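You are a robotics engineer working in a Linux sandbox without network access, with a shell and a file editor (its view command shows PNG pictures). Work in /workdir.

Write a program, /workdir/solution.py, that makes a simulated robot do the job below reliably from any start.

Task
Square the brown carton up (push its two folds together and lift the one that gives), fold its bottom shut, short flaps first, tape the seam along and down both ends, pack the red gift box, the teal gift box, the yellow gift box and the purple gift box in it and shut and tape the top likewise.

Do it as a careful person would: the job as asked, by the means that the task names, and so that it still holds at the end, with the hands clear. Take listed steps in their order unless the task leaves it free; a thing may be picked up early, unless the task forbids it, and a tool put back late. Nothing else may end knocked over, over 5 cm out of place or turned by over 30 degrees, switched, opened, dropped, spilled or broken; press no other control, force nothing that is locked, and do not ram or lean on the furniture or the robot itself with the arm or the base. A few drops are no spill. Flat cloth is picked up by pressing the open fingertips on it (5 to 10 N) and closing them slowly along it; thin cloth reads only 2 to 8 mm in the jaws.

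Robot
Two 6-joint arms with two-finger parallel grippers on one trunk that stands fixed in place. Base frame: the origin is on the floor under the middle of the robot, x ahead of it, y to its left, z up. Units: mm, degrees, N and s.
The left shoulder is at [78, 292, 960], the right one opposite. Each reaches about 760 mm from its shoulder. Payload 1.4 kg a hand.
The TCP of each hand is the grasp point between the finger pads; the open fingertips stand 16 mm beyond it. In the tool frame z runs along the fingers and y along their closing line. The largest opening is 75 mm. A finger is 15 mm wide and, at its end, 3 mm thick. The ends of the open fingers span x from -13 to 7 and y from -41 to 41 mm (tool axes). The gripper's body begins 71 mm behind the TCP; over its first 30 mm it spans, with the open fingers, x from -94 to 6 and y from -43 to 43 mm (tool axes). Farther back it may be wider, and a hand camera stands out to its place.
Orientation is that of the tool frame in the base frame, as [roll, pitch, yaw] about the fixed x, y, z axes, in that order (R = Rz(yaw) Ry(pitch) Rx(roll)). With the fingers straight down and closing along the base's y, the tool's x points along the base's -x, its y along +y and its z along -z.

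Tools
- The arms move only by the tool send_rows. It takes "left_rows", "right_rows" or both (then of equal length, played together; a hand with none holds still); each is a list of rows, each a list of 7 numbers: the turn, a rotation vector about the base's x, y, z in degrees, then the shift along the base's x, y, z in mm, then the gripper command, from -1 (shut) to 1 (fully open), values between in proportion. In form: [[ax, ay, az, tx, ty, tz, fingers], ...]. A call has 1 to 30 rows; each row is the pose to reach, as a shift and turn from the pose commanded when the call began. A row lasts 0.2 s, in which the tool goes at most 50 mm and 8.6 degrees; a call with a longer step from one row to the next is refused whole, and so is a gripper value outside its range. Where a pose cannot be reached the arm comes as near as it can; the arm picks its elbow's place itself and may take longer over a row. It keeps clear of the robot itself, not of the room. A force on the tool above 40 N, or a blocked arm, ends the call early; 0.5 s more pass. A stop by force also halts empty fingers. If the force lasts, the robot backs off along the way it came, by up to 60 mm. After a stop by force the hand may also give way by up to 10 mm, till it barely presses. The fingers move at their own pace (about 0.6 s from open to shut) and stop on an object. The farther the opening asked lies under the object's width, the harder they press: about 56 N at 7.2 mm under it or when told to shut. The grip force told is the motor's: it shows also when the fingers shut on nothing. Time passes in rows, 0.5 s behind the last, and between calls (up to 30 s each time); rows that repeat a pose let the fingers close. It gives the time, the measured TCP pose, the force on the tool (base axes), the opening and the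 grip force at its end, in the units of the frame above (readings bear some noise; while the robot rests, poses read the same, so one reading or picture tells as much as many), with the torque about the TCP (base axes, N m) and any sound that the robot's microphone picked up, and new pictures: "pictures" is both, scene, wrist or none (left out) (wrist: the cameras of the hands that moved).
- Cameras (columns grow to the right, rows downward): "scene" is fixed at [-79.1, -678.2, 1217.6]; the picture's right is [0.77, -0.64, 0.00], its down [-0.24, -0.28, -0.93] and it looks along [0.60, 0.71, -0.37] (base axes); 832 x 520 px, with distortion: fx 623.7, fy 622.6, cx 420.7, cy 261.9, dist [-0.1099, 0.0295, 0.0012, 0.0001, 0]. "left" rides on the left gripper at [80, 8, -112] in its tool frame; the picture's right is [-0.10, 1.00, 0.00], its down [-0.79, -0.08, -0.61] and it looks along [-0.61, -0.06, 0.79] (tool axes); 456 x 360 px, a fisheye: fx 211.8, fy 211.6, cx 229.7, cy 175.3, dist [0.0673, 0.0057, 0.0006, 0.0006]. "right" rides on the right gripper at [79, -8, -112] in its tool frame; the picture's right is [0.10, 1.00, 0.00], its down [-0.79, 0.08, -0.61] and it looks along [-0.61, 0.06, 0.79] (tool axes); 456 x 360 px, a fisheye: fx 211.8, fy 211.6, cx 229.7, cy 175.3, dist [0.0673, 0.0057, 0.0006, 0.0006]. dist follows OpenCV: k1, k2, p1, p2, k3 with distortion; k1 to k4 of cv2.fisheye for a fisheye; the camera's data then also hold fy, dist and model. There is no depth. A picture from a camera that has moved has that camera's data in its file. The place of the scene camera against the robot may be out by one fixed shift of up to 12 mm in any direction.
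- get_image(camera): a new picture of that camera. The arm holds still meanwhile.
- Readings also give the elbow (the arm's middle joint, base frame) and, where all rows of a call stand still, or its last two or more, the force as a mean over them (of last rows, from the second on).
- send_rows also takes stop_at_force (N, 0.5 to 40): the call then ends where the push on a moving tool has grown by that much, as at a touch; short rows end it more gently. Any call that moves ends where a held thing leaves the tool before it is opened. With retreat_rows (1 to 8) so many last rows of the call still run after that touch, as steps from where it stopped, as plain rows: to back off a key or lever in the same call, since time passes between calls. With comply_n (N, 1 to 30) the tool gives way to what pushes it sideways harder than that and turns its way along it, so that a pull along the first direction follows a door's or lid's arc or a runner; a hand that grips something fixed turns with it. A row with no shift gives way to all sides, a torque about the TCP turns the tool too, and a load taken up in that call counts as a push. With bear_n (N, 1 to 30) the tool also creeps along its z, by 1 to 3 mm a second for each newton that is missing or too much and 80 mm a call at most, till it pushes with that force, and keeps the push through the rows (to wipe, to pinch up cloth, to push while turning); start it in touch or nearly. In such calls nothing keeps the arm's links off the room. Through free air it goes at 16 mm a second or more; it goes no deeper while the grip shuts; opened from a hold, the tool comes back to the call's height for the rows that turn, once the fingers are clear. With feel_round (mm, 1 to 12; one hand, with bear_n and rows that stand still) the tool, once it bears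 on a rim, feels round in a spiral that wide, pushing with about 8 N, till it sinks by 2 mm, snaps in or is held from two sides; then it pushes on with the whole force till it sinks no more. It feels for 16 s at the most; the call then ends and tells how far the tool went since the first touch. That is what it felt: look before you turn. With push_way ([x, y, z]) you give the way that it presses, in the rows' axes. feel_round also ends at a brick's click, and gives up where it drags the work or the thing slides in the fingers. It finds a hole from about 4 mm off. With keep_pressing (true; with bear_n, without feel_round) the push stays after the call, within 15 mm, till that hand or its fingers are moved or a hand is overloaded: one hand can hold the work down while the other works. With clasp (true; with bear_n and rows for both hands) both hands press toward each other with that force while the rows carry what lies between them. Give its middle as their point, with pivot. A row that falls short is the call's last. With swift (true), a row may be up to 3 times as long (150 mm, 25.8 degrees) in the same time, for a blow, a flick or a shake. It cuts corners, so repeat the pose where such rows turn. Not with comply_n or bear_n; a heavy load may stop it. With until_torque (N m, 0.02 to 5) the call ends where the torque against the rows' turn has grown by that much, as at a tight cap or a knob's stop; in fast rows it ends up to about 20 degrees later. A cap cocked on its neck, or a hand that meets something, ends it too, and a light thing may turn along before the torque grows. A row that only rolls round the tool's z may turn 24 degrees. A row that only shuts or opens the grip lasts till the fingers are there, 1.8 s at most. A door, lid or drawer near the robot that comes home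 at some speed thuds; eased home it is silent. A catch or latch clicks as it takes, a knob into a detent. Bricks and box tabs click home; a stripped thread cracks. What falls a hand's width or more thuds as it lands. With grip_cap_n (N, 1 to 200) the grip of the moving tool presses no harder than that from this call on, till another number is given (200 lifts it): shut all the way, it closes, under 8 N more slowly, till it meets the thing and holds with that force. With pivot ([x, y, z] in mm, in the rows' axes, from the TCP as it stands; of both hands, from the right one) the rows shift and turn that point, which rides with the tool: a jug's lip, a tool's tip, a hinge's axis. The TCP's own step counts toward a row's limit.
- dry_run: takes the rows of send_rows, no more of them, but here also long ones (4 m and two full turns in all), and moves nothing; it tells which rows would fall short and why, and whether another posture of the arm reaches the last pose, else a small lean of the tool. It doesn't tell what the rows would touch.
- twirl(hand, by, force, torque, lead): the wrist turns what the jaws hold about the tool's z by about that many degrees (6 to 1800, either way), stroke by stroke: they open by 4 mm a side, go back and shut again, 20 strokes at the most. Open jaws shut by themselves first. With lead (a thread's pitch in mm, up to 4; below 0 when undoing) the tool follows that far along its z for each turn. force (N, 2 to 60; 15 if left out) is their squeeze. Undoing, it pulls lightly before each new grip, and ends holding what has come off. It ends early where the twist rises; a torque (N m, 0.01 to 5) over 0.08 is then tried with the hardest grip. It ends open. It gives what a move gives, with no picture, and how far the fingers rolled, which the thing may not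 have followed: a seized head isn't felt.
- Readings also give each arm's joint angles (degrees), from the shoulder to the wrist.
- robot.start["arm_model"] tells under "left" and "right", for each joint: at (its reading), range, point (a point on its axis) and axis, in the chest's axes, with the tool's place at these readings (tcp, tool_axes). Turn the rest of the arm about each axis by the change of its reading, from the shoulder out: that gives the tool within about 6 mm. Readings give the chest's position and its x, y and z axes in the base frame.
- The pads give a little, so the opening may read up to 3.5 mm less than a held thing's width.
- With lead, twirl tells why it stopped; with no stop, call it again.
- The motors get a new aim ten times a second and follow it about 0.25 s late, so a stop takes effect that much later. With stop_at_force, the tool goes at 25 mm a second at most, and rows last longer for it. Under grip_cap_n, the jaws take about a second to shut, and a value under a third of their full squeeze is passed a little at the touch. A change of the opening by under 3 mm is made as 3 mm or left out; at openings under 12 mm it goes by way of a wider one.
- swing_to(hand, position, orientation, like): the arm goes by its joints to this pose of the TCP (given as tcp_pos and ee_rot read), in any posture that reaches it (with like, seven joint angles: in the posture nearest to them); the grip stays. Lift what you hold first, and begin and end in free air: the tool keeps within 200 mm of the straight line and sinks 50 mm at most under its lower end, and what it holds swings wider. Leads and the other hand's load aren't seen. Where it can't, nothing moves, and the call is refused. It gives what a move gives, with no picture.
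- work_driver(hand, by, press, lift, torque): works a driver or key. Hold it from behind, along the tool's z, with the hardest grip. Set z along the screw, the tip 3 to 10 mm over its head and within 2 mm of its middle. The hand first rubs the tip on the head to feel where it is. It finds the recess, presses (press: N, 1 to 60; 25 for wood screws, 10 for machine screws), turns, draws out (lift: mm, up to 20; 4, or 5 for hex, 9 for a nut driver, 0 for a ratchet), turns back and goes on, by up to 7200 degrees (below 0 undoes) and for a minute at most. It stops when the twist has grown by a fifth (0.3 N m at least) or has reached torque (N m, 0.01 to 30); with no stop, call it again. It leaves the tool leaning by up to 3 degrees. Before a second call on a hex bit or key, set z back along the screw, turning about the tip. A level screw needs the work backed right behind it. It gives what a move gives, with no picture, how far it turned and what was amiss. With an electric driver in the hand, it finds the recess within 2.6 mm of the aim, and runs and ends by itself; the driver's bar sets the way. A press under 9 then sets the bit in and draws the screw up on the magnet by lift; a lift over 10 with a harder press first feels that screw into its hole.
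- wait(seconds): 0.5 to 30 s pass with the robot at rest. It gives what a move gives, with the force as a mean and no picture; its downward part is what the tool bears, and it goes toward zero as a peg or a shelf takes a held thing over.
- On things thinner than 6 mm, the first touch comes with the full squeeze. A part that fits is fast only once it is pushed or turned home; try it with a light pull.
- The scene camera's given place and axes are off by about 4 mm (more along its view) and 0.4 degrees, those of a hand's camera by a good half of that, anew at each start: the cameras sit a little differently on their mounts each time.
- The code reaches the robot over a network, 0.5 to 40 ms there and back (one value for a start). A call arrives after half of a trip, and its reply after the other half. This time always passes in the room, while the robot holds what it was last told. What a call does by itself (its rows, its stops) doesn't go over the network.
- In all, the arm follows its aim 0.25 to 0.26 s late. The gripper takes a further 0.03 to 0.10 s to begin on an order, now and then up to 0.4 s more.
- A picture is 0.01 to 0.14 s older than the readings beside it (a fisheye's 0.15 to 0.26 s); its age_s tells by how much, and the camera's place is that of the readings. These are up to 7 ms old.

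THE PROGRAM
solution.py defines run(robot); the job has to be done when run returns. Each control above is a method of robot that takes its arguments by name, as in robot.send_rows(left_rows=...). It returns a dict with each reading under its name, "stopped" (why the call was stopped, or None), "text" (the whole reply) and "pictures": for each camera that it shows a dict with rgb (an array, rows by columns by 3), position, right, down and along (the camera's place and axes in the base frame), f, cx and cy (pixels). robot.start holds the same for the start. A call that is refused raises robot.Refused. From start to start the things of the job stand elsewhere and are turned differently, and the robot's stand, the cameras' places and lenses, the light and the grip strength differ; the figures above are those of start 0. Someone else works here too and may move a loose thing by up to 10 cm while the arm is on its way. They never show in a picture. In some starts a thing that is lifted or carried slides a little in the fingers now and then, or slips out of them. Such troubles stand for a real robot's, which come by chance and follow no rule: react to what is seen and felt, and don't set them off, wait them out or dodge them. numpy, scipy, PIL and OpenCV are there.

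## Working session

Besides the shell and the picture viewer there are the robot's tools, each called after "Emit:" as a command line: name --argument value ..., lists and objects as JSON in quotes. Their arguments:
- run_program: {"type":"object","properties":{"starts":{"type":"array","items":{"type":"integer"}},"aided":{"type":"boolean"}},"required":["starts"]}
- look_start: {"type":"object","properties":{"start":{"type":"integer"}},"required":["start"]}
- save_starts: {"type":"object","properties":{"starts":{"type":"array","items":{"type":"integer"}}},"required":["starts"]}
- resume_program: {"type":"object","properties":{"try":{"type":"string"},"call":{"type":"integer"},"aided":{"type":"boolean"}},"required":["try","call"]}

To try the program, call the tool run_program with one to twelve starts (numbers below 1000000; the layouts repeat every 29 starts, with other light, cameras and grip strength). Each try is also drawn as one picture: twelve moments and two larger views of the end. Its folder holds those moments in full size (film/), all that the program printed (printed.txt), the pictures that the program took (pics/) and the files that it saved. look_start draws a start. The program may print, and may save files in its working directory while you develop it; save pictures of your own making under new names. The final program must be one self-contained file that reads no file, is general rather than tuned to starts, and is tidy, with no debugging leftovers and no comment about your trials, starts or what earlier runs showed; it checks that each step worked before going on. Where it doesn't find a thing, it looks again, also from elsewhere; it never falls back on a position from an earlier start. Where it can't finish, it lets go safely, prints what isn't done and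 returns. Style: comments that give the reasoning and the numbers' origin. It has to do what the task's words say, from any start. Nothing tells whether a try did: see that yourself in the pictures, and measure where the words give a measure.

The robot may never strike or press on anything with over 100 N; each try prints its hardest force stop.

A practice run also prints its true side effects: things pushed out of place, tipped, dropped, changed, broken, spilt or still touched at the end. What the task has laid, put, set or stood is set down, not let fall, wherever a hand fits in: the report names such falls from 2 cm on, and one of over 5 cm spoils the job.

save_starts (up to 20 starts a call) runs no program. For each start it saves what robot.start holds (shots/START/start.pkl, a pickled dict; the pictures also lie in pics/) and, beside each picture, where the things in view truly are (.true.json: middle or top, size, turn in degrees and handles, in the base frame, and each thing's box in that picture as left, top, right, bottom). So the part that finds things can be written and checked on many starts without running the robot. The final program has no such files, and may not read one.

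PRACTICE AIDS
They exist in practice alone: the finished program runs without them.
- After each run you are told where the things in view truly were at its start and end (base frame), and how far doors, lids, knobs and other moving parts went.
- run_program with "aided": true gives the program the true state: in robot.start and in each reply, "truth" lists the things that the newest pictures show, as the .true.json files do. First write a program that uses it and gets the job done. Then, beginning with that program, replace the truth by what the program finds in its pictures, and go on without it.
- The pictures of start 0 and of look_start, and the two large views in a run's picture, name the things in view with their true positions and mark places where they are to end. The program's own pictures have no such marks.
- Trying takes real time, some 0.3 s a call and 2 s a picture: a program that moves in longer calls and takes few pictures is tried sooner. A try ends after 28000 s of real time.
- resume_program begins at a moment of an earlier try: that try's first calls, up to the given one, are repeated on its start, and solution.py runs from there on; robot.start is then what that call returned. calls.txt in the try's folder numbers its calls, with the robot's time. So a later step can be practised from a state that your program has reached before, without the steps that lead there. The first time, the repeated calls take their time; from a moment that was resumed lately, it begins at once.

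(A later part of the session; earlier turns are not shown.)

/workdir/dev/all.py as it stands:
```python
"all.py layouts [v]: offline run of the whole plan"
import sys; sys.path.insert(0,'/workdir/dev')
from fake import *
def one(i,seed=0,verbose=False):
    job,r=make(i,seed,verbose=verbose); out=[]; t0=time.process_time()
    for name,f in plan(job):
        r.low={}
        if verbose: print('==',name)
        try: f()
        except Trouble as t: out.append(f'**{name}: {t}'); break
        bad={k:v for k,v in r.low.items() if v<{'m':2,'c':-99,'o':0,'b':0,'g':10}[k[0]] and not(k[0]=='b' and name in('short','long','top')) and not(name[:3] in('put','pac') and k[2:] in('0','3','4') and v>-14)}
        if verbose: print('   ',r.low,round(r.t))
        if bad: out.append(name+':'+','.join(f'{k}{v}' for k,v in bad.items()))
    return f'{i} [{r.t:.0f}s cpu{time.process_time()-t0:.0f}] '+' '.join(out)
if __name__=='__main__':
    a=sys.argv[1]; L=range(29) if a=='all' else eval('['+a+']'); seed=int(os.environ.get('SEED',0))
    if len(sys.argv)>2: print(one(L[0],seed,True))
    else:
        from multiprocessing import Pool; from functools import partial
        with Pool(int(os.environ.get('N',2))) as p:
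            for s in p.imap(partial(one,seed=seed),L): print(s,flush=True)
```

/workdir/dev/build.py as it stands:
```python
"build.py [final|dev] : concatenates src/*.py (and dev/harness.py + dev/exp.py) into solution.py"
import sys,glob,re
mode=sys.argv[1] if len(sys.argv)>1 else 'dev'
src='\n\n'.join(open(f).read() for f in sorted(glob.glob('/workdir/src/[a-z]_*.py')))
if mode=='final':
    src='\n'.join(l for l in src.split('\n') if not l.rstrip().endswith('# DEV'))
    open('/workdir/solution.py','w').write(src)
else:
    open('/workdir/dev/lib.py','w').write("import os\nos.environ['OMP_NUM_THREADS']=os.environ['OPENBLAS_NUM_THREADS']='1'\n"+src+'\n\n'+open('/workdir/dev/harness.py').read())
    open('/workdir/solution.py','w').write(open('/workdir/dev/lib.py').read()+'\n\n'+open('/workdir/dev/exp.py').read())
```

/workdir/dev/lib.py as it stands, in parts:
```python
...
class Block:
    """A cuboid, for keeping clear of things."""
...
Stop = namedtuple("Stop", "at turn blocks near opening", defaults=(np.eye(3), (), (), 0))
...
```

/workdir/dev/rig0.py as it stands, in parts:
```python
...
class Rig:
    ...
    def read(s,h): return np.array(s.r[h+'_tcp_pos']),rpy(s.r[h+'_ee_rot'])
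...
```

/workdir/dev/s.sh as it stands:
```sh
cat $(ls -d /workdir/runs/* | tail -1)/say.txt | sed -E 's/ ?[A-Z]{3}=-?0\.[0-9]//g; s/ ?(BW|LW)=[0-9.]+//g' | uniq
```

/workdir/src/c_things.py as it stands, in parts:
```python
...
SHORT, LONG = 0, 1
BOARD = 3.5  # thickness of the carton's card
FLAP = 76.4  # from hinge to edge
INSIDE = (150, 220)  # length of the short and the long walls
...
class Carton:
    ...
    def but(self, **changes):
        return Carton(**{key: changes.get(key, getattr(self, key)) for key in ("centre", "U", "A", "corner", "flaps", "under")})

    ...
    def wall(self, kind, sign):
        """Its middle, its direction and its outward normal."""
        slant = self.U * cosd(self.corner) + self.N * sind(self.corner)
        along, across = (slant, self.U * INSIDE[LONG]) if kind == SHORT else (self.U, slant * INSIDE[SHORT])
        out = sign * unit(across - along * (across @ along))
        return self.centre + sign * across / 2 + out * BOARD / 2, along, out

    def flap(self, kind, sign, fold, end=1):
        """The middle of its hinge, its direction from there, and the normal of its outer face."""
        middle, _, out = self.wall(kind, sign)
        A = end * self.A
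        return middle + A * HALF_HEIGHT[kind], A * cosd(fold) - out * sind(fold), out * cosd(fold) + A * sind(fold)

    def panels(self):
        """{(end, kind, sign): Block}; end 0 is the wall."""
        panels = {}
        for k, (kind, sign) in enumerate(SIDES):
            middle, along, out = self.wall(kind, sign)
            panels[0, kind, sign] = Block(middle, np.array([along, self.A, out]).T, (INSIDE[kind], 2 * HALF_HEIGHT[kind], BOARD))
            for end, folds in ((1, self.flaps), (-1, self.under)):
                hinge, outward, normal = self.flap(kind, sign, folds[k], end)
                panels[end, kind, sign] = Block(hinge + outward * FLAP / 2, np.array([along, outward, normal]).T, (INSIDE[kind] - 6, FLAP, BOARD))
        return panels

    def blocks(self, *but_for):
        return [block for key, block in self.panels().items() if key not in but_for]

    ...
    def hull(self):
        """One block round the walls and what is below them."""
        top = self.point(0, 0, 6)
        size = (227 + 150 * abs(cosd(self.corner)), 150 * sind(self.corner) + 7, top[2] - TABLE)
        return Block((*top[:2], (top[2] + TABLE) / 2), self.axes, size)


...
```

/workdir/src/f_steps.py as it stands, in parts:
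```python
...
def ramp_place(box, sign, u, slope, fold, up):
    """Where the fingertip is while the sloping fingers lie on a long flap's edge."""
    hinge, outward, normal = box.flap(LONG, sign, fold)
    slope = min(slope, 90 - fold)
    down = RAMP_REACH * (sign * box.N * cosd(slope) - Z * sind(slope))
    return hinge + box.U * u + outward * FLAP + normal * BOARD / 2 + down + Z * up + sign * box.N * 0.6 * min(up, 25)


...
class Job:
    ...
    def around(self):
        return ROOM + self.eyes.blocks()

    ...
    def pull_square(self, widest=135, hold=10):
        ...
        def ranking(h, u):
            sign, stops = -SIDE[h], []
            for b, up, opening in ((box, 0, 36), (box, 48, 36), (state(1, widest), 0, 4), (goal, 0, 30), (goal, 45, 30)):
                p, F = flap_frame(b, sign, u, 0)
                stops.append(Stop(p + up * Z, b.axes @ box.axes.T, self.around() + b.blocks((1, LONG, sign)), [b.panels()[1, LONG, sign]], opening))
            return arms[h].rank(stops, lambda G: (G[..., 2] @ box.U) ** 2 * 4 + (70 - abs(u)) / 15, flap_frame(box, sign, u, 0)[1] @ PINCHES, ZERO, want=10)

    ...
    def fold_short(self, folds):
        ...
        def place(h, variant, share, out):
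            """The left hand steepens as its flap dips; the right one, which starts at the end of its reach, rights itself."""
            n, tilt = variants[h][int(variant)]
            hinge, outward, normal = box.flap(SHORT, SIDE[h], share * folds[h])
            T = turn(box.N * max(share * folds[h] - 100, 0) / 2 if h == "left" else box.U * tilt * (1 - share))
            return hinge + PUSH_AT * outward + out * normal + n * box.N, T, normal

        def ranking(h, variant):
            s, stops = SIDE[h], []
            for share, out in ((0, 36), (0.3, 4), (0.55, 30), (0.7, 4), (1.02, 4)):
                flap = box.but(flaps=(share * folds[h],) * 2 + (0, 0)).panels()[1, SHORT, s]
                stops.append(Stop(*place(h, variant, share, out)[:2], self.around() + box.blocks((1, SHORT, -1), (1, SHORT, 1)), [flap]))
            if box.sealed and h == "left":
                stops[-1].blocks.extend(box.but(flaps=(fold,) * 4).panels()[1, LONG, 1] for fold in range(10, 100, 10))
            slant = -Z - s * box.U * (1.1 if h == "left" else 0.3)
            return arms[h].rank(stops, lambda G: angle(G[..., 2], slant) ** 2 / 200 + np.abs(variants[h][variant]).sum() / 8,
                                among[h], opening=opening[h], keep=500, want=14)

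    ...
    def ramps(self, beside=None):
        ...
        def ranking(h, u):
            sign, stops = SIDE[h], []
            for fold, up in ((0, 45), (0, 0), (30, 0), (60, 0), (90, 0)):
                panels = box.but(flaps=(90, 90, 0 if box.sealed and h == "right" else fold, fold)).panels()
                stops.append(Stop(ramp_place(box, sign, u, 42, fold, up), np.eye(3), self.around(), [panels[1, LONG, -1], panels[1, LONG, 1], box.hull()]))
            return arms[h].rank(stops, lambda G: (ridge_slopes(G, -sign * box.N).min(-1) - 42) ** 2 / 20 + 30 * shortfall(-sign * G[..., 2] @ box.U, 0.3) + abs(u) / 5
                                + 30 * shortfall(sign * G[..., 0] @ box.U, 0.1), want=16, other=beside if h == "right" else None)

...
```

Emit:
resume_program --try "073_start34" --call 430 --aided true

```text
start 34: the program ran to its end; ended at 832 s after 49 calls; force stops 0; side effects: carton front top is still touched; carton back top is still touched; picture: runs/074_start34/film.png
truly, at the start (base frame, mm): red gift box middle [473.0, 218.0, 786.0], turned -156.0 degrees; brown carton inside top [422.0, -105.0, 818.0], turned -94.0 degrees; teal gift box middle [380.0, 183.0, 786.0], turned -163.0 degrees; yellow gift box middle [509.0, 125.0, 786.0], turned -161.0 degrees; purple gift box middle [415.0, 89.0, 786.0], turned -154.0 degrees; brown carton left bottom flap middle [384.0, -67.0, 748.0], turned to 0.0 degrees (shut 90.0, open 0.0); brown carton front bottom flap middle [378.0, -101.0, 742.0], turned to 0.0 degrees (shut 90.0, open 0.0); gift board middle [444.0, 154.0, 744.0], turned -159.0 degrees; brown carton left wall middle [469.0, -73.0, 748.0], turned to 2.0 degrees (shut 90.0, open 0.0); brown carton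 back bottom flap middle [367.0, -251.0, 751.0], turned to 0.0 degrees (shut 90.0, open 0.0); brown carton right bottom flap middle [369.0, -286.0, 744.0], turned to -0.0 degrees (shut 90.0, open 0.0); brown carton back wall middle [456.0, -257.0, 751.0], turned to 178.0 degrees (shut 90.0, open 0.0); brown carton left top flap middle [554.0, -79.0, 748.0], turned to 0.0 degrees (shut 90.0, open 0.0); brown carton right wall middle [453.0, -293.0, 744.0], turned to 2.0 degrees (shut 90.0, open 0.0); brown carton front top flap middle [555.0, -114.0, 742.0], turned to 0.0 degrees (shut 90.0, open 0.0); brown carton back top flap middle [544.0, -264.0, 751.0], turned to 0.0 degrees (shut 90.0, open 0.0)
truly, at the end (base frame, mm): brown carton middle [533.0, -111.0, 792.0], turned -54.0 degrees; teal gift box middle [397.0, -117.0, 785.0], turned -144.0 degrees; brown carton front top flap middle [502.0, -133.0, 843.0], turned to 90.3 degrees (shut 90.0, open 0.0); brown carton back top flap middle [420.0, -190.0, 878.0], turned to 24.8 degrees (shut 90.0, open 0.0); brown carton right top flap middle [514.0, -214.0, 839.0], turned to 90.0 degrees (shut 90.0, open 0.0); brown carton left top flap middle [426.0, -96.0, 839.0], turned to 89.9 degrees (shut 90.0, open 0.0); brown carton right wall middle [536.0, -245.0, 792.0], turned to 90.9 degrees (shut 90.0, open 0.0); brown carton back wall middle [407.0, -200.0, 792.0], turned to 89.1 degrees (shut 90.0, open 0.0); brown carton back bottom flap middle [438.0, -177.0, 742.0], turned to 90.0 degrees (shut 90.0, open 0.0); brown carton left wall middle [404.0, -65.0, 792.0], turned to 90.9 degrees (shut 90.0, open 0.0); carton leaflet middle [818.0, -96.0, 873.0], turned -98.0 degrees; gift board middle [444.0, 154.0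, 744.0], turned -159.0 degrees; red tape gun middle [547.0, -504.0, 777.0], turned 40.0 degrees; tape board middle [551.0, -484.0, 744.0], turned -102.0 degrees
truly, parts that move: brown carton left bottom flap turns from 90 (shut) to 0 (open) degrees: 0 at the start, 0 to 89.9 on the way, 89.7 at the end; brown carton front bottom flap turns from 90 (shut) to 0 (open) degrees: 0 at the start, 0 to 90.1 on the way, 90 at the end; brown carton left wall turns from 90 (shut) to 0 (open) degrees: 2 at the start, 2 to 90.9 on the way, 90.9 at the end; brown carton back bottom flap turns from 90 (shut) to 0 (open) degrees: 0 at the start, 0 to 90.1 on the way, 90 at the end; brown carton right bottom flap turns from 90 (shut) to 0 (open) degrees: -0 at the start, -0 to 89.9 on the way, 89.9 at the end; brown carton back wall turns from 90 (shut) to 0 (open) degrees: 178 at the start, 89.1 to 178 on the way, 89.1 at the end; brown carton left top flap turns from 90 (shut) to 0 (open) degrees: 0 at the start, 0 to 102.4 on the way, 89.9 at the end; brown carton right wall turns from 90 (shut) to 0 (open) degrees: 2 at the start, 2 to 90.9 on the way, 90.9 at the end
```

```bash
cd /workdir; cat src/d_vision.py
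```

```text
# ---------------------------------------------------------------- pictures

# Colours, with the grey table as white: ranges of the hue (degrees in the plane of log R/G and
# log B/G), of the distance from grey in that plane, and of the brightness over the table's.
COLOURS = {"brown": ((-72, -42), (0.26, 1.5), (0.1, 3)), "flat": ((-62, -46), (0.3, 0.8), (0.4, 1.08)),
           "wood": ((-80, -58), (0.2, 0.7), (0.6, 3)), "tape": ((-70, -52), (0.85, 2), (0.2, 3)),
           "red": ((-32, 8), (0.4, 9), (0.1, 3)), "teal": ((155, 205), (0.5, 9), (0.1, 3)),
           "yellow": ((-92, -72), (0.95, 9), (0.2, 3)), "purple": ((32, 80), (0.5, 9), (0.1, 3)),
           "white": ((-200, 300), (-1, 0.14), (1.13, 3)), "grey": ((-200, 300), (-1, 0.11), (0.55, 1.2))}


def within(value, low, high, soft):
    return np.clip(np.minimum(value - low, high - value) / soft + 0.5, 0, 1)


def sample(image, uv):
    """The image at pixel places (..., 2); 0 outside it."""
    values = cv2.remap(image, uv.reshape(len(uv), -1, 2).astype(np.float32), None, cv2.INTER_LINEAR)
    return values.reshape(uv.shape[:-1] + image.shape[2:])


def to_pixels(lens, P):
    """Pixel places of points in the camera's frame."""
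    k, r = lens["dist"], np.hypot(P[..., 0], P[..., 1]) + 1e-9
    if lens["model"] == "fisheye":
        t = np.minimum(np.arctan2(r, P[..., 2]), 1.7)
        t2 = t * t
        xy = P[..., :2] * (t * (1 + t2 * (k[0] + t2 * (k[1] + t2 * (k[2] + t2 * k[3])))) / r)[..., None]
    else:
        depth = np.maximum(P[..., 2], r / 1.5)  # the polynomial holds only inside the picture
        x, y, r2 = P[..., 0] / depth, P[..., 1] / depth, (r / depth) ** 2
        grow = 1 + r2 * (k[0] + r2 * (k[1] + r2 * k[4])) + 2 * (k[2] * y + k[3] * x)
        xy = np.stack([x * grow + k[3] * r2, y * grow + k[2] * r2], -1)
    return xy * [lens["f"], lens["fy"]] + [lens["cx"], lens["cy"]]


def coarse_rays(lens):
    """The ray of every fourth pixel."""
    rows, columns = lens["rgb"].shape[:2]
    uv = np.stack(np.meshgrid(np.arange(1.5, columns, 4), np.arange(1.5, rows, 4)), -1)
    w = np.zeros_like(uv)
    for _ in range(12):  # w: the ray's direction round the axis, times its angle from it
        t = norm(w)[..., None]
        rays = np.concatenate([w * np.sinc(t / np.pi), np.cos(t)], -1)
        w += 0.7 * (uv - to_pixels(lens, rays)) / lens["f"]
    return rays


def told_pose(picture):
    axes = np.array([picture["right"], picture["down"], picture["along"]]).T
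    return np.array(picture["position"], float), Rotation.from_matrix(axes).as_matrix()


TABLE_SPOTS = np.array([(x, y, TABLE) for x in range(450, 800, 12) for y in range(-600, 380, 12)])


class Camera:
    """A camera that is fixed, or rides on an arm. `error` is its turn and shift on its mount."""

    def __init__(self, picture, arm=None, tool=(ZERO, np.eye(3))):
        position, axes = told_pose(picture)
        self.position, self.axes = (position - tool[0]) @ tool[1], tool[1].T @ axes
        self.arm, self.rays, self.table = arm, coarse_rays(picture), None
        self.error = Guess(np.zeros(6), np.repeat([0.25, 2] if arm else [0.4, 6], 3))

    def guesses(self):
        return [self.error] + ([self.arm.mounting, self.arm.offset] if self.arm else [])


class View:
    """A picture, and where its camera truly was.

    `joints` are the arm's angles without their offsets, and `balls` the robot's body. `stray` is
    the turn and shift of the hand that the arm's model leaves unexplained."""

    def __init__(self, camera, picture, joints, balls):
        self.camera, self.lens, self.joints, self.colours = camera, picture, joints, {}
        self.stray = Guess(np.zeros(6), np.repeat([0.2, 1.5] if camera.arm else [0, 0], 3))
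        self.aim()
        self.mask(balls)
        self.balance()

    def aim(self):
        camera, stray, error = self.camera, self.stray.value, self.camera.error.value
        p, R = camera.arm.forward(self.joints + camera.arm.offset.value) if camera.arm else (ZERO, np.eye(3))
        self.tcp, R = p + stray[3:], turn(stray[:3]) @ R
        self.position, self.axes = self.tcp + R @ (camera.position + error[3:]), R @ camera.axes @ turn(error[:3])

    def slopes(self, guess):
        """The camera's turn (radians) and shift per unit of each of the guess's numbers."""
        position, axes, rows = self.position, self.axes, []
        for step in 0.1 * np.eye(len(guess.value)):
            guess.value += step
            self.aim()
            guess.value -= step
            rows.append(np.r_[np.radians(rotvec(self.axes @ axes.T)), self.position - position] / 0.1)
        self.aim()
        return np.array(rows)

    def project(self, P):
        return to_pixels(self.lens, (P - self.position) @ self.axes)

    def mask(self, balls):
        """Marks as usable what the robot doesn't hide."""
        rays, offsets = self.camera.rays, (balls[:, :3] - self.position) @ self.axes
        apart = norm(offsets) > balls[:, 3] + 12  # all but the camera's own
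        offsets, radii = offsets[apart], balls[apart, 3]
        hidden = (rays @ unit(offsets).T > np.sqrt(1 - (radii / norm(offsets)) ** 2)).any(-1) | (rays[..., 2] < cosd(60))
        free = cv2.erode((~hidden).astype(np.float32), np.ones((3, 3)))
        self.usable = cv2.resize(free, self.lens["rgb"].shape[1::-1])

    def balance(self):
        """Takes out the colour cast, which a camera's first picture of the table shows."""
        image = cv2.GaussianBlur(self.lens["rgb"].astype(np.float32), (0, 0), 0.7)
        if self.camera.table is None:
            uv = self.project(TABLE_SPOTS)
            seen = sample(image, uv)
            pale = (sample(self.usable, uv) > 0.5) & (np.ptp(seen, axis=1) < 0.3 * seen.mean(1)) & (seen.mean(1) > 60)
            self.camera.table = np.median(seen[pale] if pale.sum() > 30 else image.reshape(-1, 3), 0)
        self.image = image / self.camera.table
        red, green, blue = np.log(np.moveaxis(self.image, -1, 0) + 0.05)
        self.hue = wrap(np.degrees(np.arctan2(blue - green, red - green)) - 60) + 60
        self.chroma, self.brightness = np.hypot(red - green, blue - green), self.image.mean(-1)

    def colour(self, name):
        """How well each pixel has this colour, from 0 to 1."""
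        if name not in self.colours:
            hue, chroma, brightness = COLOURS[name]
            self.colours[name] = within(self.hue, *hue, 6) * within(self.chroma, *chroma, 0.08) * within(self.brightness, *brightness, 0.08)
        return self.colours[name]

    def contrast(self, name, inside, outside):
        """By how much the points inside have this colour more than those outside, summed over the last axis."""
        a, b = self.project(inside), self.project(outside)
        return ((sample(self.colour(name), a) - sample(self.colour(name), b)) * sample(self.usable, a) * sample(self.usable, b)).sum(-1)


def hits(origin, rays, blocks):
    """How far each ray goes until it meets one of the blocks."""
    nearest = np.full(len(rays), np.inf)
    for block in blocks:
        start, step = (origin - block.centre) @ block.axes, 1 / (rays @ block.axes + 1e-12)
        middle, half = -start * step, block.half * np.abs(step)
        enter, leave = (middle - half).max(1), (middle + half).min(1)
        nearest = np.minimum(nearest, np.where((enter < leave) & (leave > 0), enter, np.inf))
    return nearest


def outline(view, blocks, others):
    """Points on the blocks' silhouette that the others leave in view: their block, place in it, and outward normal."""
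    index, local, direction = [], [], []
    for k, block in enumerate(blocks):
        eye = (view.position - block.centre) @ block.axes
        for i, j, m in ((0, 1, 2), (1, 2, 0), (2, 0, 1)):
            count = int(min(block.half[i] / 4, 12 + block.half[i] / 20))
            for a, b in ((1, 1), (1, -1), (-1, 1), (-1, -1)):
                if count and (a * eye[j] > block.half[j]) != (b * eye[m] > block.half[m]):  # one face shows, the other doesn't
                    points = np.empty((count, 3))
                    points[:, i], points[:, j], points[:, m] = (2 * np.arange(count) + 1) / count - 1, a, b
                    index += [k] * count
                    local.append(points)
                    direction += [block.axes[:, i]] * count
    index, local = np.array(index), np.vstack(local)
    rays = placed(blocks, index, local) - view.position
    normals = unit(np.cross(rays, direction))
    normals *= np.sign((normals * (placed(blocks, index, local) - placed(blocks, index, 0 * local))).sum(1))[:, None]
    pixel = normals / view.lens["f"]
    keep = np.ones(len(index), bool)
    for out in (0.3, 3):
        keep &= np.isinf(hits(view.position, unit(rays) + out * pixel, blocks))
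    keep &= np.isfinite(hits(view.position, unit(rays) - 3 * pixel, blocks))
    for out in (-3, 3):
        keep &= hits(view.position, unit(rays) + out * pixel, others) > norm(rays) - 12
    return index[keep], local[keep], np.array(direction)[keep], normals[keep]


def placed(blocks, index, local):
    centres, axes = np.array([b.centre for b in blocks]), np.array([b.axes * b.half for b in blocks])
    return centres[index] + np.einsum("nij,nj->ni", axes[index], local)


Edges = namedtuple("Edges", "view thing index local found normal sought")


def find_edges(view, thing, blocks, others, reach):
    """Seeks the thing's outline within `reach` pixels of where its blocks are."""
    index, local, direction, outward = outline(view, blocks, others)
    if not len(index):
        return None
    points = placed(blocks, index, local)
    uv = view.project(points)
    normal = unit(view.project(points + direction) - uv)[:, ::-1] * [1, -1]
    normal *= np.sign((normal * (view.project(points + outward) - uv)).sum(1))[:, None]
    steps = np.arange(-reach - 3, reach + 3.1, 0.5)
    line = uv[:, None] + normal[:, None] * steps[:, None]
    rgb, colour, usable = (sample(image, line) for image in (view.image, view.colour(thing.colour), view.usable))
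    contrast = norm(rgb[:, 8:-4] - rgb[:, 4:-8]) / (0.4 + rgb[:, 6:-6].mean(-1))
    strength = contrast * np.maximum(colour[:, :-12], colour[:, 2:-10]) * (1 - 0.6 * colour[:, 12:]) * usable[:, :-12] * usable[:, 12:]
    rows, k = np.arange(len(uv)), (strength * np.exp(-0.5 * (steps[6:-6] / reach) ** 2))[:, 1:-1].argmax(1) + 1
    for _ in range(2):  # up to the contrast's own peak
        k = np.clip(k + np.argmax([contrast[rows, k + d] for d in (-1, 0, 1)], 0) - 1, 1, contrast.shape[1] - 2)
    before, peak, after = (contrast[rows, k + d] for d in (-1, 0, 1))
    offset = steps[k + 6] + 0.25 * (after - before) / np.maximum(2 * peak - before - after, 1e-6)
    sought = usable[:, len(steps) // 2 - 5:len(steps) // 2 + 6].min(1) > 0.5
    good = sought & (strength[rows, k] > 0.04) & (peak >= np.maximum(before, after))
    return Edges(view, thing, index[good], local[good], (uv + normal * offset[:, None])[good], normal[good], sought.sum())


class Thing:
    """Something to be fitted to pictures: shape(*pose) gives its blocks; a pose starts with x, y and yaw."""

    def __init__(self, shape, colour, pose, spread=(15, 15, 10)):
        self.shape, self.colour, self.pose = shape, colour, Guess(pose, spread)
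        self.sought = self.seen = self.fit = 0  # points of the outline in view, those found, and their share

    def blocks(self):
        return self.shape(*self.pose.value)

    def found(self):
        return self.fit > 0.4 and self.seen > 12


def rim(view, blocks, count=60):
    """At most so many points of the silhouette, and their outward normals."""
    index, local, _, normals = outline(view, blocks, ())
    some = np.unique(np.linspace(0, len(index), count, endpoint=False).astype(int))[:len(index)]
    return placed(blocks, index[some], local[some]), normals[some]


def search(views, thing, span, turns, step):
    """Puts the thing where its colour ends best along its outline, within `span` (x, y) of where it is."""
    x, y, yaw, *rest = thing.pose.value
    shifts = np.array([(a, b, 0) for a in np.arange(-span[0], span[0] + 1, step) for b in np.arange(-span[1], span[1] + 1, step)], np.float32)
    scores = np.zeros((len(turns), len(shifts)))
    for score, by in zip(scores, turns):
        blocks = thing.shape(x, y, yaw + by, *rest)
        for view in views:
            points, normals = rim(view, blocks, 40)
            if len(points):
                score += view.contrast(thing.colour, *(shifts[:, None] + np.float32(points + side * step * normals) for side in (-0.8, 0.8)))
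    i, j = np.unravel_index(scores.argmax(), scores.shape)
    thing.pose.value[:3] = thing.pose.mean[:3] = x + shifts[j, 0], y + shifts[j, 1], yaw + turns[i]
    note('search', thing.colour, thing.pose.value[:3], scores.max() / len(views))  # DEV


def align(view, things, doubt):
    """Finds, by random tries, the stray that makes a picture from an uncalibrated hand match the things."""
    rng, best = np.random.default_rng(0), np.zeros(6)
    rims = [(t.colour, *rim(view, t.blocks(), 100)) for t in things]
    for depth, share in ((14, 1), (8, 0.4), (4, 0.2)):
        tries = best + rng.normal(0, doubt * share * np.repeat([3.5, 8], 3), (2000, 6))
        moved = lambda P: (P - view.tcp - tries[:, None, 3:]) @ turn(tries[:, :3]) + view.tcp
        score = sum(view.contrast(colour, moved(P - depth * n), moved(P + depth * n)) for colour, P, n in rims)
        best = tries[np.argmax(score - (tries ** 2 @ np.repeat([0.04, 0.01], 3)))]
    view.stray.value += best
    view.aim()


def refine(views, things, free, others=(), reaches=(10, 6, 3, 3)):
    """Fits the things' outlines to the pictures by changing the guesses in `free`, in robust Gauss-Newton steps."""
    ends = np.cumsum([0] + [len(g.value) for g in free])
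    columns = {g: slice(a, b) for g, a, b in zip(free, ends, ends[1:])}
    spread = np.concatenate([[], *(g.spread for g in free)])

    def misses(e, P):
        return ((e.view.project(P) - e.found) * e.normal).sum(1)

    for reach in reaches:
        blocks = {t: t.blocks() for t in things}
        moved = {t: [t.shape(*(t.pose.value + step)) for step in 0.1 * np.eye(len(t.pose.value))] for t in things if t.pose in columns}
        edges, miss, slopes = [], [np.zeros(0)], [np.zeros((0, ends[-1]))]
        for view in views:
            twists = {g: view.slopes(g) for g in (view.stray, *view.camera.guesses()) if g in columns}
            for t in things:
                e = find_edges(view, t, blocks[t], [*others, *(b for u in things if u is not t for b in blocks[u])], reach)
                if e is None:
                    continue
                P = placed(blocks[t], e.index, e.local)
                gradient = np.array([misses(e, P + a / 2) - misses(e, P - a / 2) for a in np.eye(3)]).T
                rows = np.zeros((len(P), ends[-1]))
                if t in moved:
                    rows[:, columns[t.pose]] = np.array([((placed(b, e.index, e.local) - P) * gradient).sum(1) for b in moved[t]]).T / 0.1
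                for g, twist in twists.items():
                    rows[:, columns[g]] = -np.c_[np.cross(P - view.position, gradient), gradient] @ twist.T
                edges, miss, slopes = edges + [e], miss + [misses(e, P)], slopes + [rows * spread]
        miss, slopes, step = np.concatenate(miss), np.vstack(slopes), np.zeros(ends[-1])
        drift = np.concatenate([[], *(g.value - g.mean for g in free)]) / np.maximum(spread, 1e-9)
        for scale in np.geomspace(reach / 2, max(reach / 8, 0.6), 8):
            # Neighbouring points err together, so each counts as if it were a pixel and a half off.
            weighted = slopes.T / (1 + ((miss + slopes @ step) / scale) ** 2) / 1.5 ** 2
            step = -np.linalg.solve(weighted @ slopes + np.eye(len(step)), weighted @ miss + drift)
        for g in free:
            g.value += (step * spread)[columns[g]]
        for view in views:
            view.aim()
    for t in things:
        mine, blocks = [e for e in edges if e.thing is t], t.blocks()
        t.seen = sum((np.abs(misses(e, placed(blocks, e.index, e.local))) < 1.5).sum() for e in mine)
        t.sought = sum(e.sought for e in mine)
        t.fit = t.seen / max(t.sought, 1)
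    LAST[:] = views, things, edges, np.median(np.abs(miss + slopes @ step)) if len(miss) else 9  # DEV
```

```bash
cd /workdir; cat src/e_eyes.py
```

```text
# ---------------------------------------------------------------- finding the things

PARK = {"left": Way(np.array([250, 230, 990.0]), DOWN, 75), "right": Way(np.array([250, -110, 990.0]), DOWN, 75)}
ASIDE = {"left": Way(np.array([240, 335, 985.0]), DOWN), "right": Way(np.array([250, -360, 990.0]), DOWN)}

# Postures from which the hand's camera sees the middle of the table. They lie as far apart in
# every joint as can be, so that the pictures tell the joints' offsets apart.
SURVEY = {"left": [(59, -18, 124, 50, 118, -30), (23, 27, 87, 29, 85, -105), (21, 37, 56, 79, 84, -107), (62, 71, 29, 71, 160, -98),
                   (63, 29, 107, -8, 109, 108), (8, 25, 124, -25, 32, 104), (-6, 62, 51, 77, 15, 70), (-8, -6, 129, 34, 25, 82)],
          "right": [(-10, -12, 110, 70, 85, -20), (-34, -11, 114, 64, 69, -109), (-23, 39, 64, 76, 72, -80), (45, 42, 84, 36, 159, -99),
                    (65, 35, 72, 79, 135, -95), (51, -15, 129, 44, 115, 105), (14, 25, 102, 41, 52, 97), (-32, 44, 95, 23, 10, 104)]}
UNSEEN = [Block((700, 0, TABLE), np.eye(3), (1000, 3000, 200)), Block((800, -130, 860), np.eye(3), (330, 700, 260))]  # before the first look
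BOARDS = {"gift": (200, 200), "tape": (329, 159)}


# The shapes as pictures show them: the dark rims of flat things are lost in their shadows, and a gift's edges are rounded.

def flat_shape(x, y, yaw):
    return Carton.lying(x, y, yaw, FLAT).faces()


def gift_shape(x, y, yaw, z):
    return [Block((x, y, z + GIFT[2] / 2), yawed(yaw), GIFT - 1.4)]


def gun_shape(x, y, yaw):
    """The gun's red parts: the hub's disc, as six crossed strips, and the handle."""
    origin, axes = gun_frame(Place(np.array([x, y, ON_BOARD]), yaw))
    hub = [Block(origin + axes @ (ROLL + [0, 1.5, 24.5]), axes @ yawed(a), (75.5, 20.2, 1)) for a in range(0, 180, 30)]
    return hub + [Block(origin + axes @ [-229, 32, -2], axes, (126, 19, 30))]


def card_shape(x, y, yaw):
    """The card with the instructions: an A3 sheet that leans back."""
    axes = yawed(yaw) @ about(1, 30)
    return [Block(np.array([x, y, TABLE + 5]) + axes[:, 2] * 148.5, axes, (3, 420, 297))]


def board_shape(name):
    return lambda x, y, yaw: [Block((x, y, ON_BOARD - 0.75), yawed(yaw), (*BOARDS[name], 1.5))]


def board_block(name, x, y, yaw):
    return Block((x, y, TABLE + 4), yawed(yaw), (*BOARDS[name], 8))


def facing(views, x, y, span, count=4):
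    """The pictures that show this part of the table best."""
    spots = np.array([(x + a * span[0], y + b * span[1], TABLE + 40) for a in np.linspace(-1, 1, 7) for b in np.linspace(-1, 1, 7)])
    return sorted(views, key=lambda v: -(sample(v.usable, v.project(spots)) * v.lens["f"] ** 0.5 / norm(spots - v.position)).sum())[:count]


def locate(views, thing, tries, others=(), free=()):
    """Seeks a thing in ever wider (span, turns, step) until it is found."""
    start = thing.pose.value.copy()
    for span, turns, step in tries:
        thing.pose = Guess(start, thing.pose.spread)
        search(facing(views, *start[:2], span), thing, span, turns, step)
        refine(facing(views, *thing.pose.value[:2], (50, 50), 5), [thing], [thing.pose, *free], others)
        note('  locate', thing.colour, thing.pose.value, round(100 * thing.fit), thing.seen)  # DEV
        if thing.found():
            return True
    return False


class Eyes:
    """Knows where the things are."""

    def __init__(self, robot, arms):
        self.robot, self.arms = robot, arms
        pictures = robot.start["pictures"]
        self.cameras = {h: Camera(pictures[h], arms[h], TOLD[h].forward(arms.reading(h))) for h in SIDE}
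        self.cameras["scene"] = Camera(pictures["scene"])
        self.gifts, self.boards, self.card, self.gun, self.edge = {}, {}, [], None, None

    def blocks(self, but_for=None):
        return self.footprints() + self.gift_blocks(but_for) + (gun_blocks(self.gun) if self.gun else [])

    def gift_blocks(self, but_for=None):
        return [gift_block(gift) for name, gift in self.gifts.items() if name != but_for]

    def footprints(self):
        return [*self.boards.values(), *self.card]

    def take(self, name):
        arms, camera = self.arms, self.cameras[name]
        picture, joints = self.robot.get_image(camera=name)["pictures"][name], None
        if camera.arm:  # the picture's own pose is newer than the last readings
            position, axes = told_pose(picture)
            R = axes @ camera.axes.T
            joints = arms.joints(name) - arms[name].offset.value + TOLD[name].inverse(position - R @ camera.position, R)[0] - arms.reading(name)
        taken(self, name, picture, joints)  # DEV
        return View(camera, picture, joints, np.vstack([arms.body(h) for h in SIDE]) + [0, 0, 0, 3])

    def tour(self):
        """Pictures from all the survey's postures; the first and the last are the fixed camera's."""
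        arms = self.arms
        arms.travel(PARK, ROOM + UNSEEN)
        views = [self.take(name) for name in ("scene", "right", "left")]
        for h in SIDE:
            for q in SURVEY[h]:
                arms.travel({h: Way(*arms[h].forward(np.array(q, float)), 75, point=ZERO), OTHER[h]: ASIDE[OTHER[h]]}, ROOM + UNSEEN)
                views.append(self.take(h))
        arms.travel(PARK, ROOM + UNSEEN)
        return views + [self.take("scene")]

    def survey(self):
        """Calibrates arms and cameras on the flat carton, then finds everything else; returns the carton."""
        for _ in range(3):
            views = self.tour()
            flat = Thing(flat_shape, "brown", (480, -110, -60))
            if not any(locate([v], flat, [((150, 170), range(-88, 90, 4), 10)], free=[v.camera.error]) for v in views[:3]):
                continue
            after = Thing(flat_shape, "brown", flat.pose.value)
            refine(views[-1:], [after], [after.pose])
            if after.found() and norm(after.pose.value - flat.pose.value) < 4 or not after.sought:  # nobody has moved it meanwhile
                return self.study(views[:-1], flat)
        raise Trouble("the flat carton is not to be seen")

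    def study(self, views, flat):
        calibration = [g for camera in self.cameras.values() for g in camera.guesses()] + [v.stray for v in views]
        for doubt in 1, 0.3:
            for view in views[1:]:
                align(view, [flat], doubt)
            refine(views, [flat], [flat.pose, *calibration], reaches=(8, 6, 4))

        things = {name: Thing(gift_shape, name, (500, 150, 0, ON_BOARD), (15, 15, 10, 0)) for name in GIFTS}
        things["gun"], things["card"] = Thing(gun_shape, "red", (580, -480, 0)), Thing(card_shape, "white", (780, -130, 0))
        found = {name: locate(views, things[name], [((200, 180), range(0, 90, 18), 7), ((260, 600), range(0, 90, 18), 7)]) for name in GIFTS}
        found["gun"] = locate(views, things["gun"], [((180, 150), range(-24, 25, 6), 8), ((260, 300), range(-180, 180, 8), 8)])
        if not all(found.values()):
            raise Trouble("not to be seen: " + ", ".join(name for name in found if not found[name]))
        x, y, yaw = things["gun"].pose.value
        things["tape"] = Thing(board_shape("tape"), "brown", (x - 36 * cosd(yaw), y - 36 * sind(yaw), yaw))
        things["gift"] = Thing(board_shape("gift"), "brown", (*np.mean([things[name].pose.value[:2] for name in GIFTS], 0), 0))
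        tall = gun_blocks(Place(np.array([x, y, ON_BOARD]), yaw)) + [b for name in GIFTS for b in things[name].blocks()]
        locate(views, things["tape"], [((40, 40), range(-12, 13, 4), 8), ((130, 130), range(-32, 33, 4), 8)], tall)
        locate(views, things["gift"], [((60, 60), range(0, 90, 5), 8), ((160, 160), range(0, 90, 5), 8)], tall)
        locate(views, things["card"], [((170, 240), range(-24, 25, 4), 12)], tall)

        sharp = [flat] + [things[name] for name in (*GIFTS, *BOARDS)]
        refine(views, sharp, [t.pose for t in sharp] + calibration, tall[:-4], (5, 3, 3))
        refine(views, [things["gun"]], [things["gun"].pose], reaches=(4, 3))
        x, y, yaw = things["gun"].pose.value
        self.gun, self.card = Place(np.array([x, y, ON_BOARD]), yaw), things["card"].blocks()
        self.gifts = {name: Place(things[name].pose.value[[0, 1, 3]], things[name].pose.value[2]) for name in GIFTS}
        self.boards = {name: board_block(name, *things[name].pose.value) for name in BOARDS}
        self.edge = self.table_edge(views, flat)
        report(self, views, flat, things)  # DEV
        return Carton.lying(*flat.pose.value, FLAT)

    def table_edge(self, views, flat):
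        """The front edge runs along y, where the table's grey ends most sharply."""
        x, y = np.meshgrid(np.arange(520, 180, -4.0), np.arange(-700, 380, 8.0), indexing="ij")
        spots = np.stack([x, y, np.full_like(x, TABLE)], -1)
        bare = clearance(np.pad(spots, ((0, 0), (0, 0), (0, 1)))[:, :, None], self.blocks() + flat.blocks()) > 12
        weights = [sample(v.usable, v.project(spots)) * bare for v in views]
        grey = sum(w * sample(v.colour("grey"), v.project(spots)) for v, w in zip(views, weights)).sum(1) / (sum(weights).sum(1) + 1e-6)
        return x[np.convolve(grey, [-1] * 4 + [1] * 4, "valid").argmax() + 4, 0] + 2

    def carton_thing(self, box, spread):
        return Thing(lambda *pose: box.posed(*pose).faces(), "brown", box.pose(), spread)

    def look(self, *guesses):
        """From the parked hands and the fixed camera: the carton, as the guess that fits best; also sees to the other things."""
        views = [self.take(name) for name in ("scene", "right", "left")]
        best = (0, None)
        for attempt in ((28, 28), range(-9, 10, 3), 7), ((150, 150), range(-88, 90, 6), 10):
            for guess in guesses:
                thing = self.carton_thing(guess, (15, 15, 8, *guess.looseness()))
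                locate(views, thing, [attempt], self.blocks(), [v.stray for v in views])
                best = max(best, (thing.fit * (thing.seen > 40), guess.posed(*thing.pose.value)), key=lambda b: b[0])
            if best[0] > 0.7:
                break
        seen(self, best, views)  # DEV
        if best[0] < 0.5:
            raise Trouble("the carton is not to be seen")
        for name in list(self.gifts) + ["gun"] * bool(self.gun):
            self.check(views, name, best[1])
        return best[1]

    def check(self, views, name, box, close=False):
        """Follows a gift or the gun if it has been moved; a close look is trusted in any case. Returns how far it went."""
        place = self.gun if name == "gun" else self.gifts[name]
        others = box.blocks() + self.gift_blocks(name)
        if name == "gun":
            thing, turns = Thing(gun_shape, "red", (*place.foot[:2], place.yaw)), range(-60, 61, 6)
        else:
            thing, turns = Thing(gift_shape, name, (*place.foot[:2], place.yaw, place.foot[2]), (15, 15, 10, 0)), range(-45, 45, 15)
        start = thing.pose.value.copy()
        refine(views, [thing], [thing.pose], others, (10, 6, 3, 3) if close else (4, 3))
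        note('check', name, thing.pose.value - start, round(100 * thing.fit), thing.seen)  # DEV
        if not close and (thing.found() or thing.sought < 25):
            return 0
        if not thing.found():
            thing.pose = Guess(start, (15, 15, 10, 5)[:len(start)])
            if not locate(views, thing, [((130, 130), turns, 6)], others):
                if close:
                    raise Trouble(f"the {name} thing is not where it was")
                return 0
        x, y, yaw, *z = thing.pose.value
        found = Place(np.array([x, y, self.ground(x, y) if z else ON_BOARD]), yaw)
        if name == "gun":
            self.gun = found
        else:
            self.gifts[name] = found
        return norm(found.foot - place.foot) + abs(yaw - place.yaw)

    def ground(self, x, y):
        return ON_BOARD if clearance(np.array([(x, y, TABLE + 4, 0)]), self.boards.values()) < 0 else TABLE

    def sight(self, hands, box):
        """A close look at the carton, which corrects these hands' places against it."""
        views = [self.take(h) for h in hands]
        for view in views:
            view.stray.spread[:] = np.repeat([0.25, 3.5], 3)
        thing = self.carton_thing(box, (0, 0, 0.5, *np.divide(box.looseness(), 4)))
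        refine(views, [thing], [thing.pose] + [v.stray for v in views], self.blocks(), (8, 5, 3))
        note('sight', *[v.stray.value for v in views], thing.pose.value - thing.pose.mean, round(100 * thing.fit), thing.seen)  # DEV
        draw(f'sight{CALL[0]}.png', len(views), 1.5)  # DEV
        if thing.sought > 30 and thing.fit < 0.35:
            raise Trouble("the carton is not where it was")
        for h, view in zip(hands, views):
            self.arms.nudge[h] = view.stray.value[3:]
```

```bash
cd /workdir; sh dev/s.sh | grep -v "^search\|locate\|^check\|^travel" | cut -c1-200 | tail -32
```

```text
448 792s r(74,-2,53) e(-1,-2,-4) F(0,0,1) o0  
both [9.53 45 7 31.54] 13.5 4.7 -10.0 10.0 [[-0.82 -0.56 -0.12] [0.49 -0.57 -0.67]] [[0.37 -0.54 -0.76] [-0.02 0.81 -0.59]]
449 797s r(12,109,112) e(2,-3,1) F(-1,0,0) o0  
sight [ 0.   0.  -0.1 -0.3 -0.8  0.9] [ 0.   0.   0.3 -0.  -0.   0.   0.1  0.3] 93 42
451 798s r(12,111,89) e(2,-1,-1) F(0,0,0) o0  
452 799s r(9,104,73) e(-1,-1,-4) F(0,0,1) o0  
453 802s r(8,87,64) e(-2,-10,-2) F(-1,-1,-6) o0  
454 803s r(8,75,62) e(-2,-3,-2) F(0,-3,-6) o0  
      (466,-153,792)y-52 BBF=90 FBF=90 FTF=17 LBF=90 LTF=102 RTF=90 RW=91 p(-74,40,-54)0/0 r(-1,-37,-58)0/0 t(-74,-36,-54)0/0 t90 y(-9,40,-57)0/0
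456 804s r(8,59,56) e(-2,0,0) F(0,-3,-5) o0  
      (466,-153,792)y-52 BBF=90 FBF=90 FTF=30 LBF=90 LTF=102 RTF=90 RW=91 p(-74,40,-54)0/0 r(-1,-37,-58)0/0 t(-74,-36,-54)0/0 t90 y(-9,40,-58)0/0
458 806s r(8,35,34) e(-1,-3,-6) F(0,-4,-5) o0  
      (466,-153,792)y-52 BBF=90 FBF=90 FTF=58 LBF=90 LTF=102 RTF=90 RW=91 p(-74,40,-54)0/0 r(-1,-37,-58)0/0 t(-74,-36,-54)0/0 t90 y(-9,40,-57)0/0
460 808s r(9,25,16) e(-1,-3,-8) F(1,-3,-5) o0  
      (466,-153,792)y-52 BBF=90 FBF=90 FTF=80 LBF=90 LTF=102 RTF=90 RW=91 p(-74,40,-54)0/0 r(-1,-37,-58)0/0 t(-74,-36,-54)0/0 t90 y(-9,40,-58)0/0
462 809s r(11,24,6) e(2,0,2) F(0,0,-8) o0  
      (465,-153,792)y-53 BBF=90 FBF=90 FTF=90 LBF=90 LTF=102 RTF=90 RW=91 p(-74,40,-54)0/0 r(-1,-37,-58)0/0 t(-74,-36,-54)0/0 t90 y(-9,40,-58)0/0
464 814s r(13,26,6) e(4,1,2) F(0,0,-11) o0  
      (465,-153,792)y-53 BBF=90 FBF=90 FTF=90 LBF=90 LTF=102 RTF=90 RW=91 p(-74,40,-54)0/0 r(-1,-37,-58)0/0 t(-74,-36,-54)0/0 t90 y(-9,40,-58)0/0
466 817s l(-98,-28,63) e(1,-2,-3) F(-3,0,2) o0  
467 821s l(-10,-109,111) e(-1,3,2) F(1,0,-1) o0  
sight [-0.   0.  -0.  -3.2 -2.9  0.7] [ 0.   0.   0.1 -0.2  0.   0.   0.1 -0. ] 81 56
469 822s l(-10,-113,94) e(0,-1,4) F(2,0,-1) o0  
470 823s l(-10,-104,77) e(0,0,1) F(1,0,-1) o0  
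471 826s l(-11,-88,65) e(-2,9,1) F(4,1,-8) o0  
472 828s l(-12,-80,64) e(-2,-4,1) F(4,3,-8) o0  
      (466,-153,792)y-52 BBF=90 BTF=16 FBF=90 FTF=90 LBF=90 LTF=90 RTF=90 RW=91 p(-74,40,-54)0/0 r(-1,-37,-58)0/0 t(-74,-36,-54)0/0 t90 y(-9,40,-58)0/0
474 829s l(-13,-77,62) e(-4,-19,7) F(6,4,-10) o0 r(13,30,6) e(4,5,2) F(0,-1,-11) o0  
      (466,-153,792)y-53 BBF=90 BTF=18 FBF=90 FTF=90 LBF=90 LTF=90 RTF=90 RW=91 p(-74,40,-54)0/0 r(-1,-37,-58)0/0 t(-74,-36,-54)0/0 t90 y(-9,40,-58)0/0
476 832s l(-10,-66,60) e(0,-29,21) F(10,6,-15) o0 r(18,42,6) e(9,18,2) F(0,-4,-8) o0  
TROUBLE something is in the left hand's way
      (470,-155,792)y-54 BBF=90 BTF=25 FTF=90 LTF=90 RTF=90 RW=91 t(-70,-32,-54)-1/0 t90
```

View /workdir/runs/074_start34/film.png

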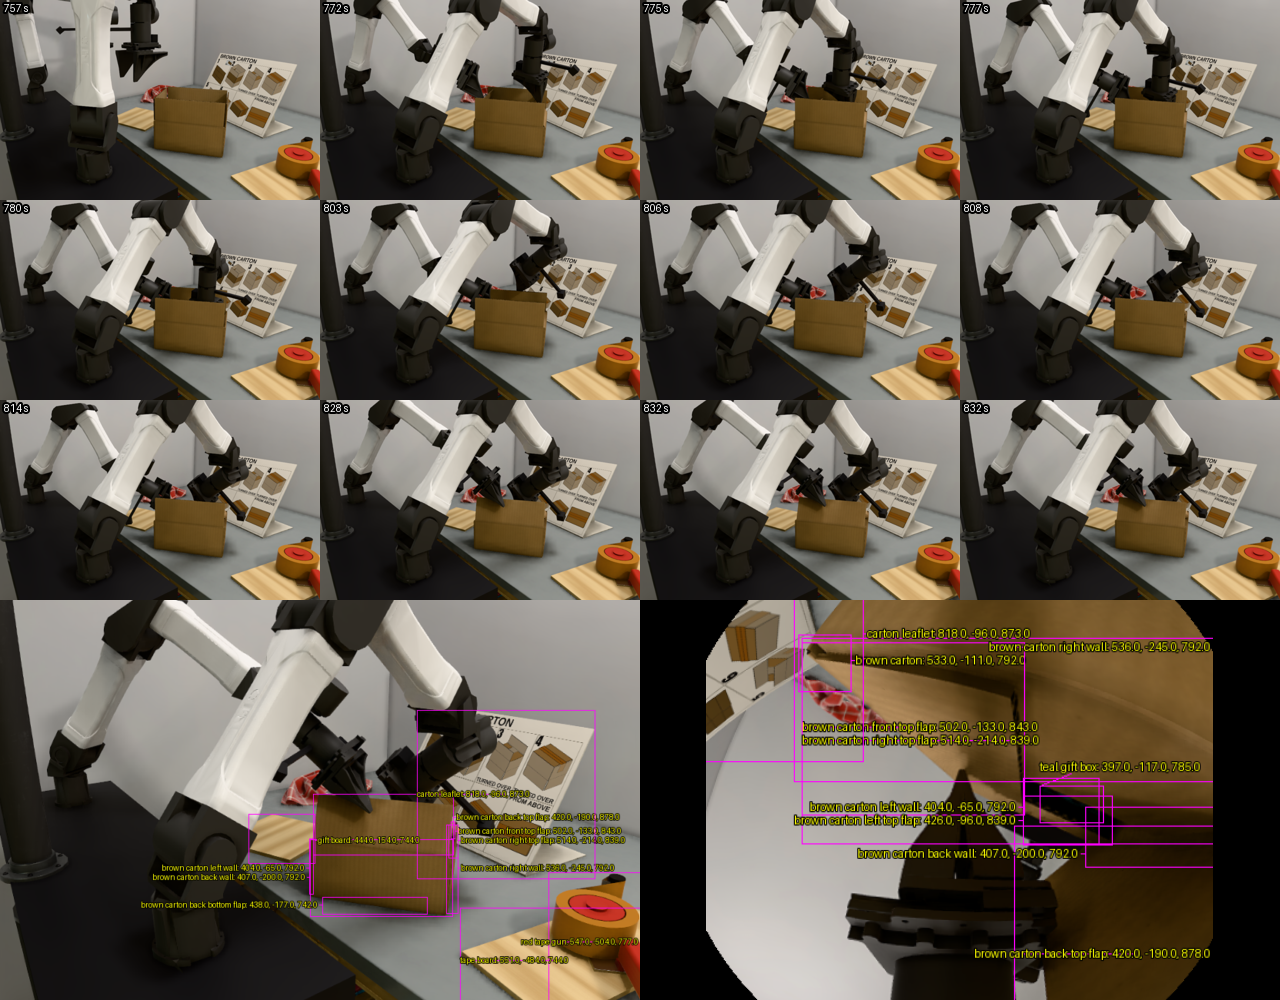

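```bash
cd /workdir; python3 - <<'E'
import re
p='src/f_steps.py'; s=open(p).read()
s=s.replace("""            for fold, up in ((0, 45), (0, 0), (30, 0), (60, 0), (90, 0)):
                panels = box.but(flaps=(90, 90, 0 if box.sealed and h == "right" else fold, fold)).panels()
                stops.append(Stop(ramp_place(box, sign, u, 42, fold, up), np.eye(3), self.around(), [panels[1, LONG, -1], panels[1, LONG, 1], box.hull()]))
""","""            for fold, up in ((0, 45), (0, 0), (30, 0), (60, 0), (90, 0)):
                other = [fold] if not box.sealed else [90] if h == "left" else range(0, fold + 1, 15) if fold == 90 else [0]  # the top's flaps go one by one
                stops.append(Stop(ramp_place(box, sign, u, 42, fold, up), np.eye(3), self.around() + [box.panel(LONG, -sign, f) for f in other if f < 70],
                                  [box.panel(LONG, sign, fold), box.hull()]))
""")
s=s.replace("""                flap = box.but(flaps=(share * folds[h],) * 2 + (0, 0)).panels()[1, SHORT, s]
                stops.append(Stop(*place(h, variant, share, out)[:2], self.around() + box.blocks((1, SHORT, -1), (1, SHORT, 1)), [flap]))
""","""                stops.append(Stop(*place(h, variant, share, out)[:2], self.around() + box.blocks((1, SHORT, -1), (1, SHORT, 1)), [box.panel(SHORT, s, share * folds[h])]))
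""")
s=s.replace("""stops[-1].blocks.extend(box.but(flaps=(fold,) * 4).panels()[1, LONG, 1] for fold in range(10, 100, 10))""","""stops[-1].blocks.extend(box.panel(LONG, 1, fold) for fold in range(10, 100, 10))""")
s=s.replace("[b.panels()[1, LONG, sign]]","[b.panel(LONG, sign, 0)]")
open(p,'w').write(s)
p='src/c_things.py'; s=open(p).read()
s=s.replace("""    def panels(self):
""","""    def panel(self, kind, sign, fold, end=1):
        hinge, outward, normal = self.flap(kind, sign, fold, end)
        return Block(hinge + outward * FLAP / 2, np.array([self.wall(kind, sign)[1], outward, normal]).T, (INSIDE[kind] - 6, FLAP, BOARD))

    def panels(self):
""")
s=s.replace("""                hinge, outward, normal = self.flap(kind, sign, folds[k], end)
                panels[end, kind, sign] = Block(hinge + outward * FLAP / 2, np.array([along, outward, normal]).T, (INSIDE[kind] - 6, FLAP, BOARD))
""","""                panels[end, kind, sign] = self.panel(kind, sign, folds[k], end)
""")
open(p,'w').write(s)
E
python3 dev/build.py; python3 dev/all.py 5 v | grep -A12 "== top\|== long" | grep "both\|==\|gap" | cut -c1-220
```

```text
== long
both [5.79 3 34 37.84] 15.8 12.4 -10.0 10.0 [[-0.04 0.44 -0.9] [0.26 -0.86 -0.43]] [[-0.5 -0.43 -0.76] [0.26 0.76 -0.6]]
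    {'ml': 53, 'cl': 62, 'mr': 16, 'cr': 34, 'gap': 39, 'ol': 60, 'bl': 10, 'or': 60, 'br': -20} 191
== station
    {'mr': 9, 'cr': 11, 'gap': 99, 'ol': 60, 'bl': 38, 'or': 41, 'br': 60, 'ml': 8, 'cl': 8} 212
== take
== top
both [9.42 0 0 47.27] 8.2 14.5 1.0 3.0 [[-0.54 0.1 -0.83] [0.59 -0.66 -0.47]] [[0.32 -0.92 -0.21] [0.06 0.24 -0.97]]
both [33.85 23 5 26.66] 22.3 4.0 -10.0 10.0 [[-0.84 -0.54 -0.08] [0.41 -0.53 -0.74]] [[-0.62 -0.56 -0.55] [0.21 0.56 -0.8]]
```

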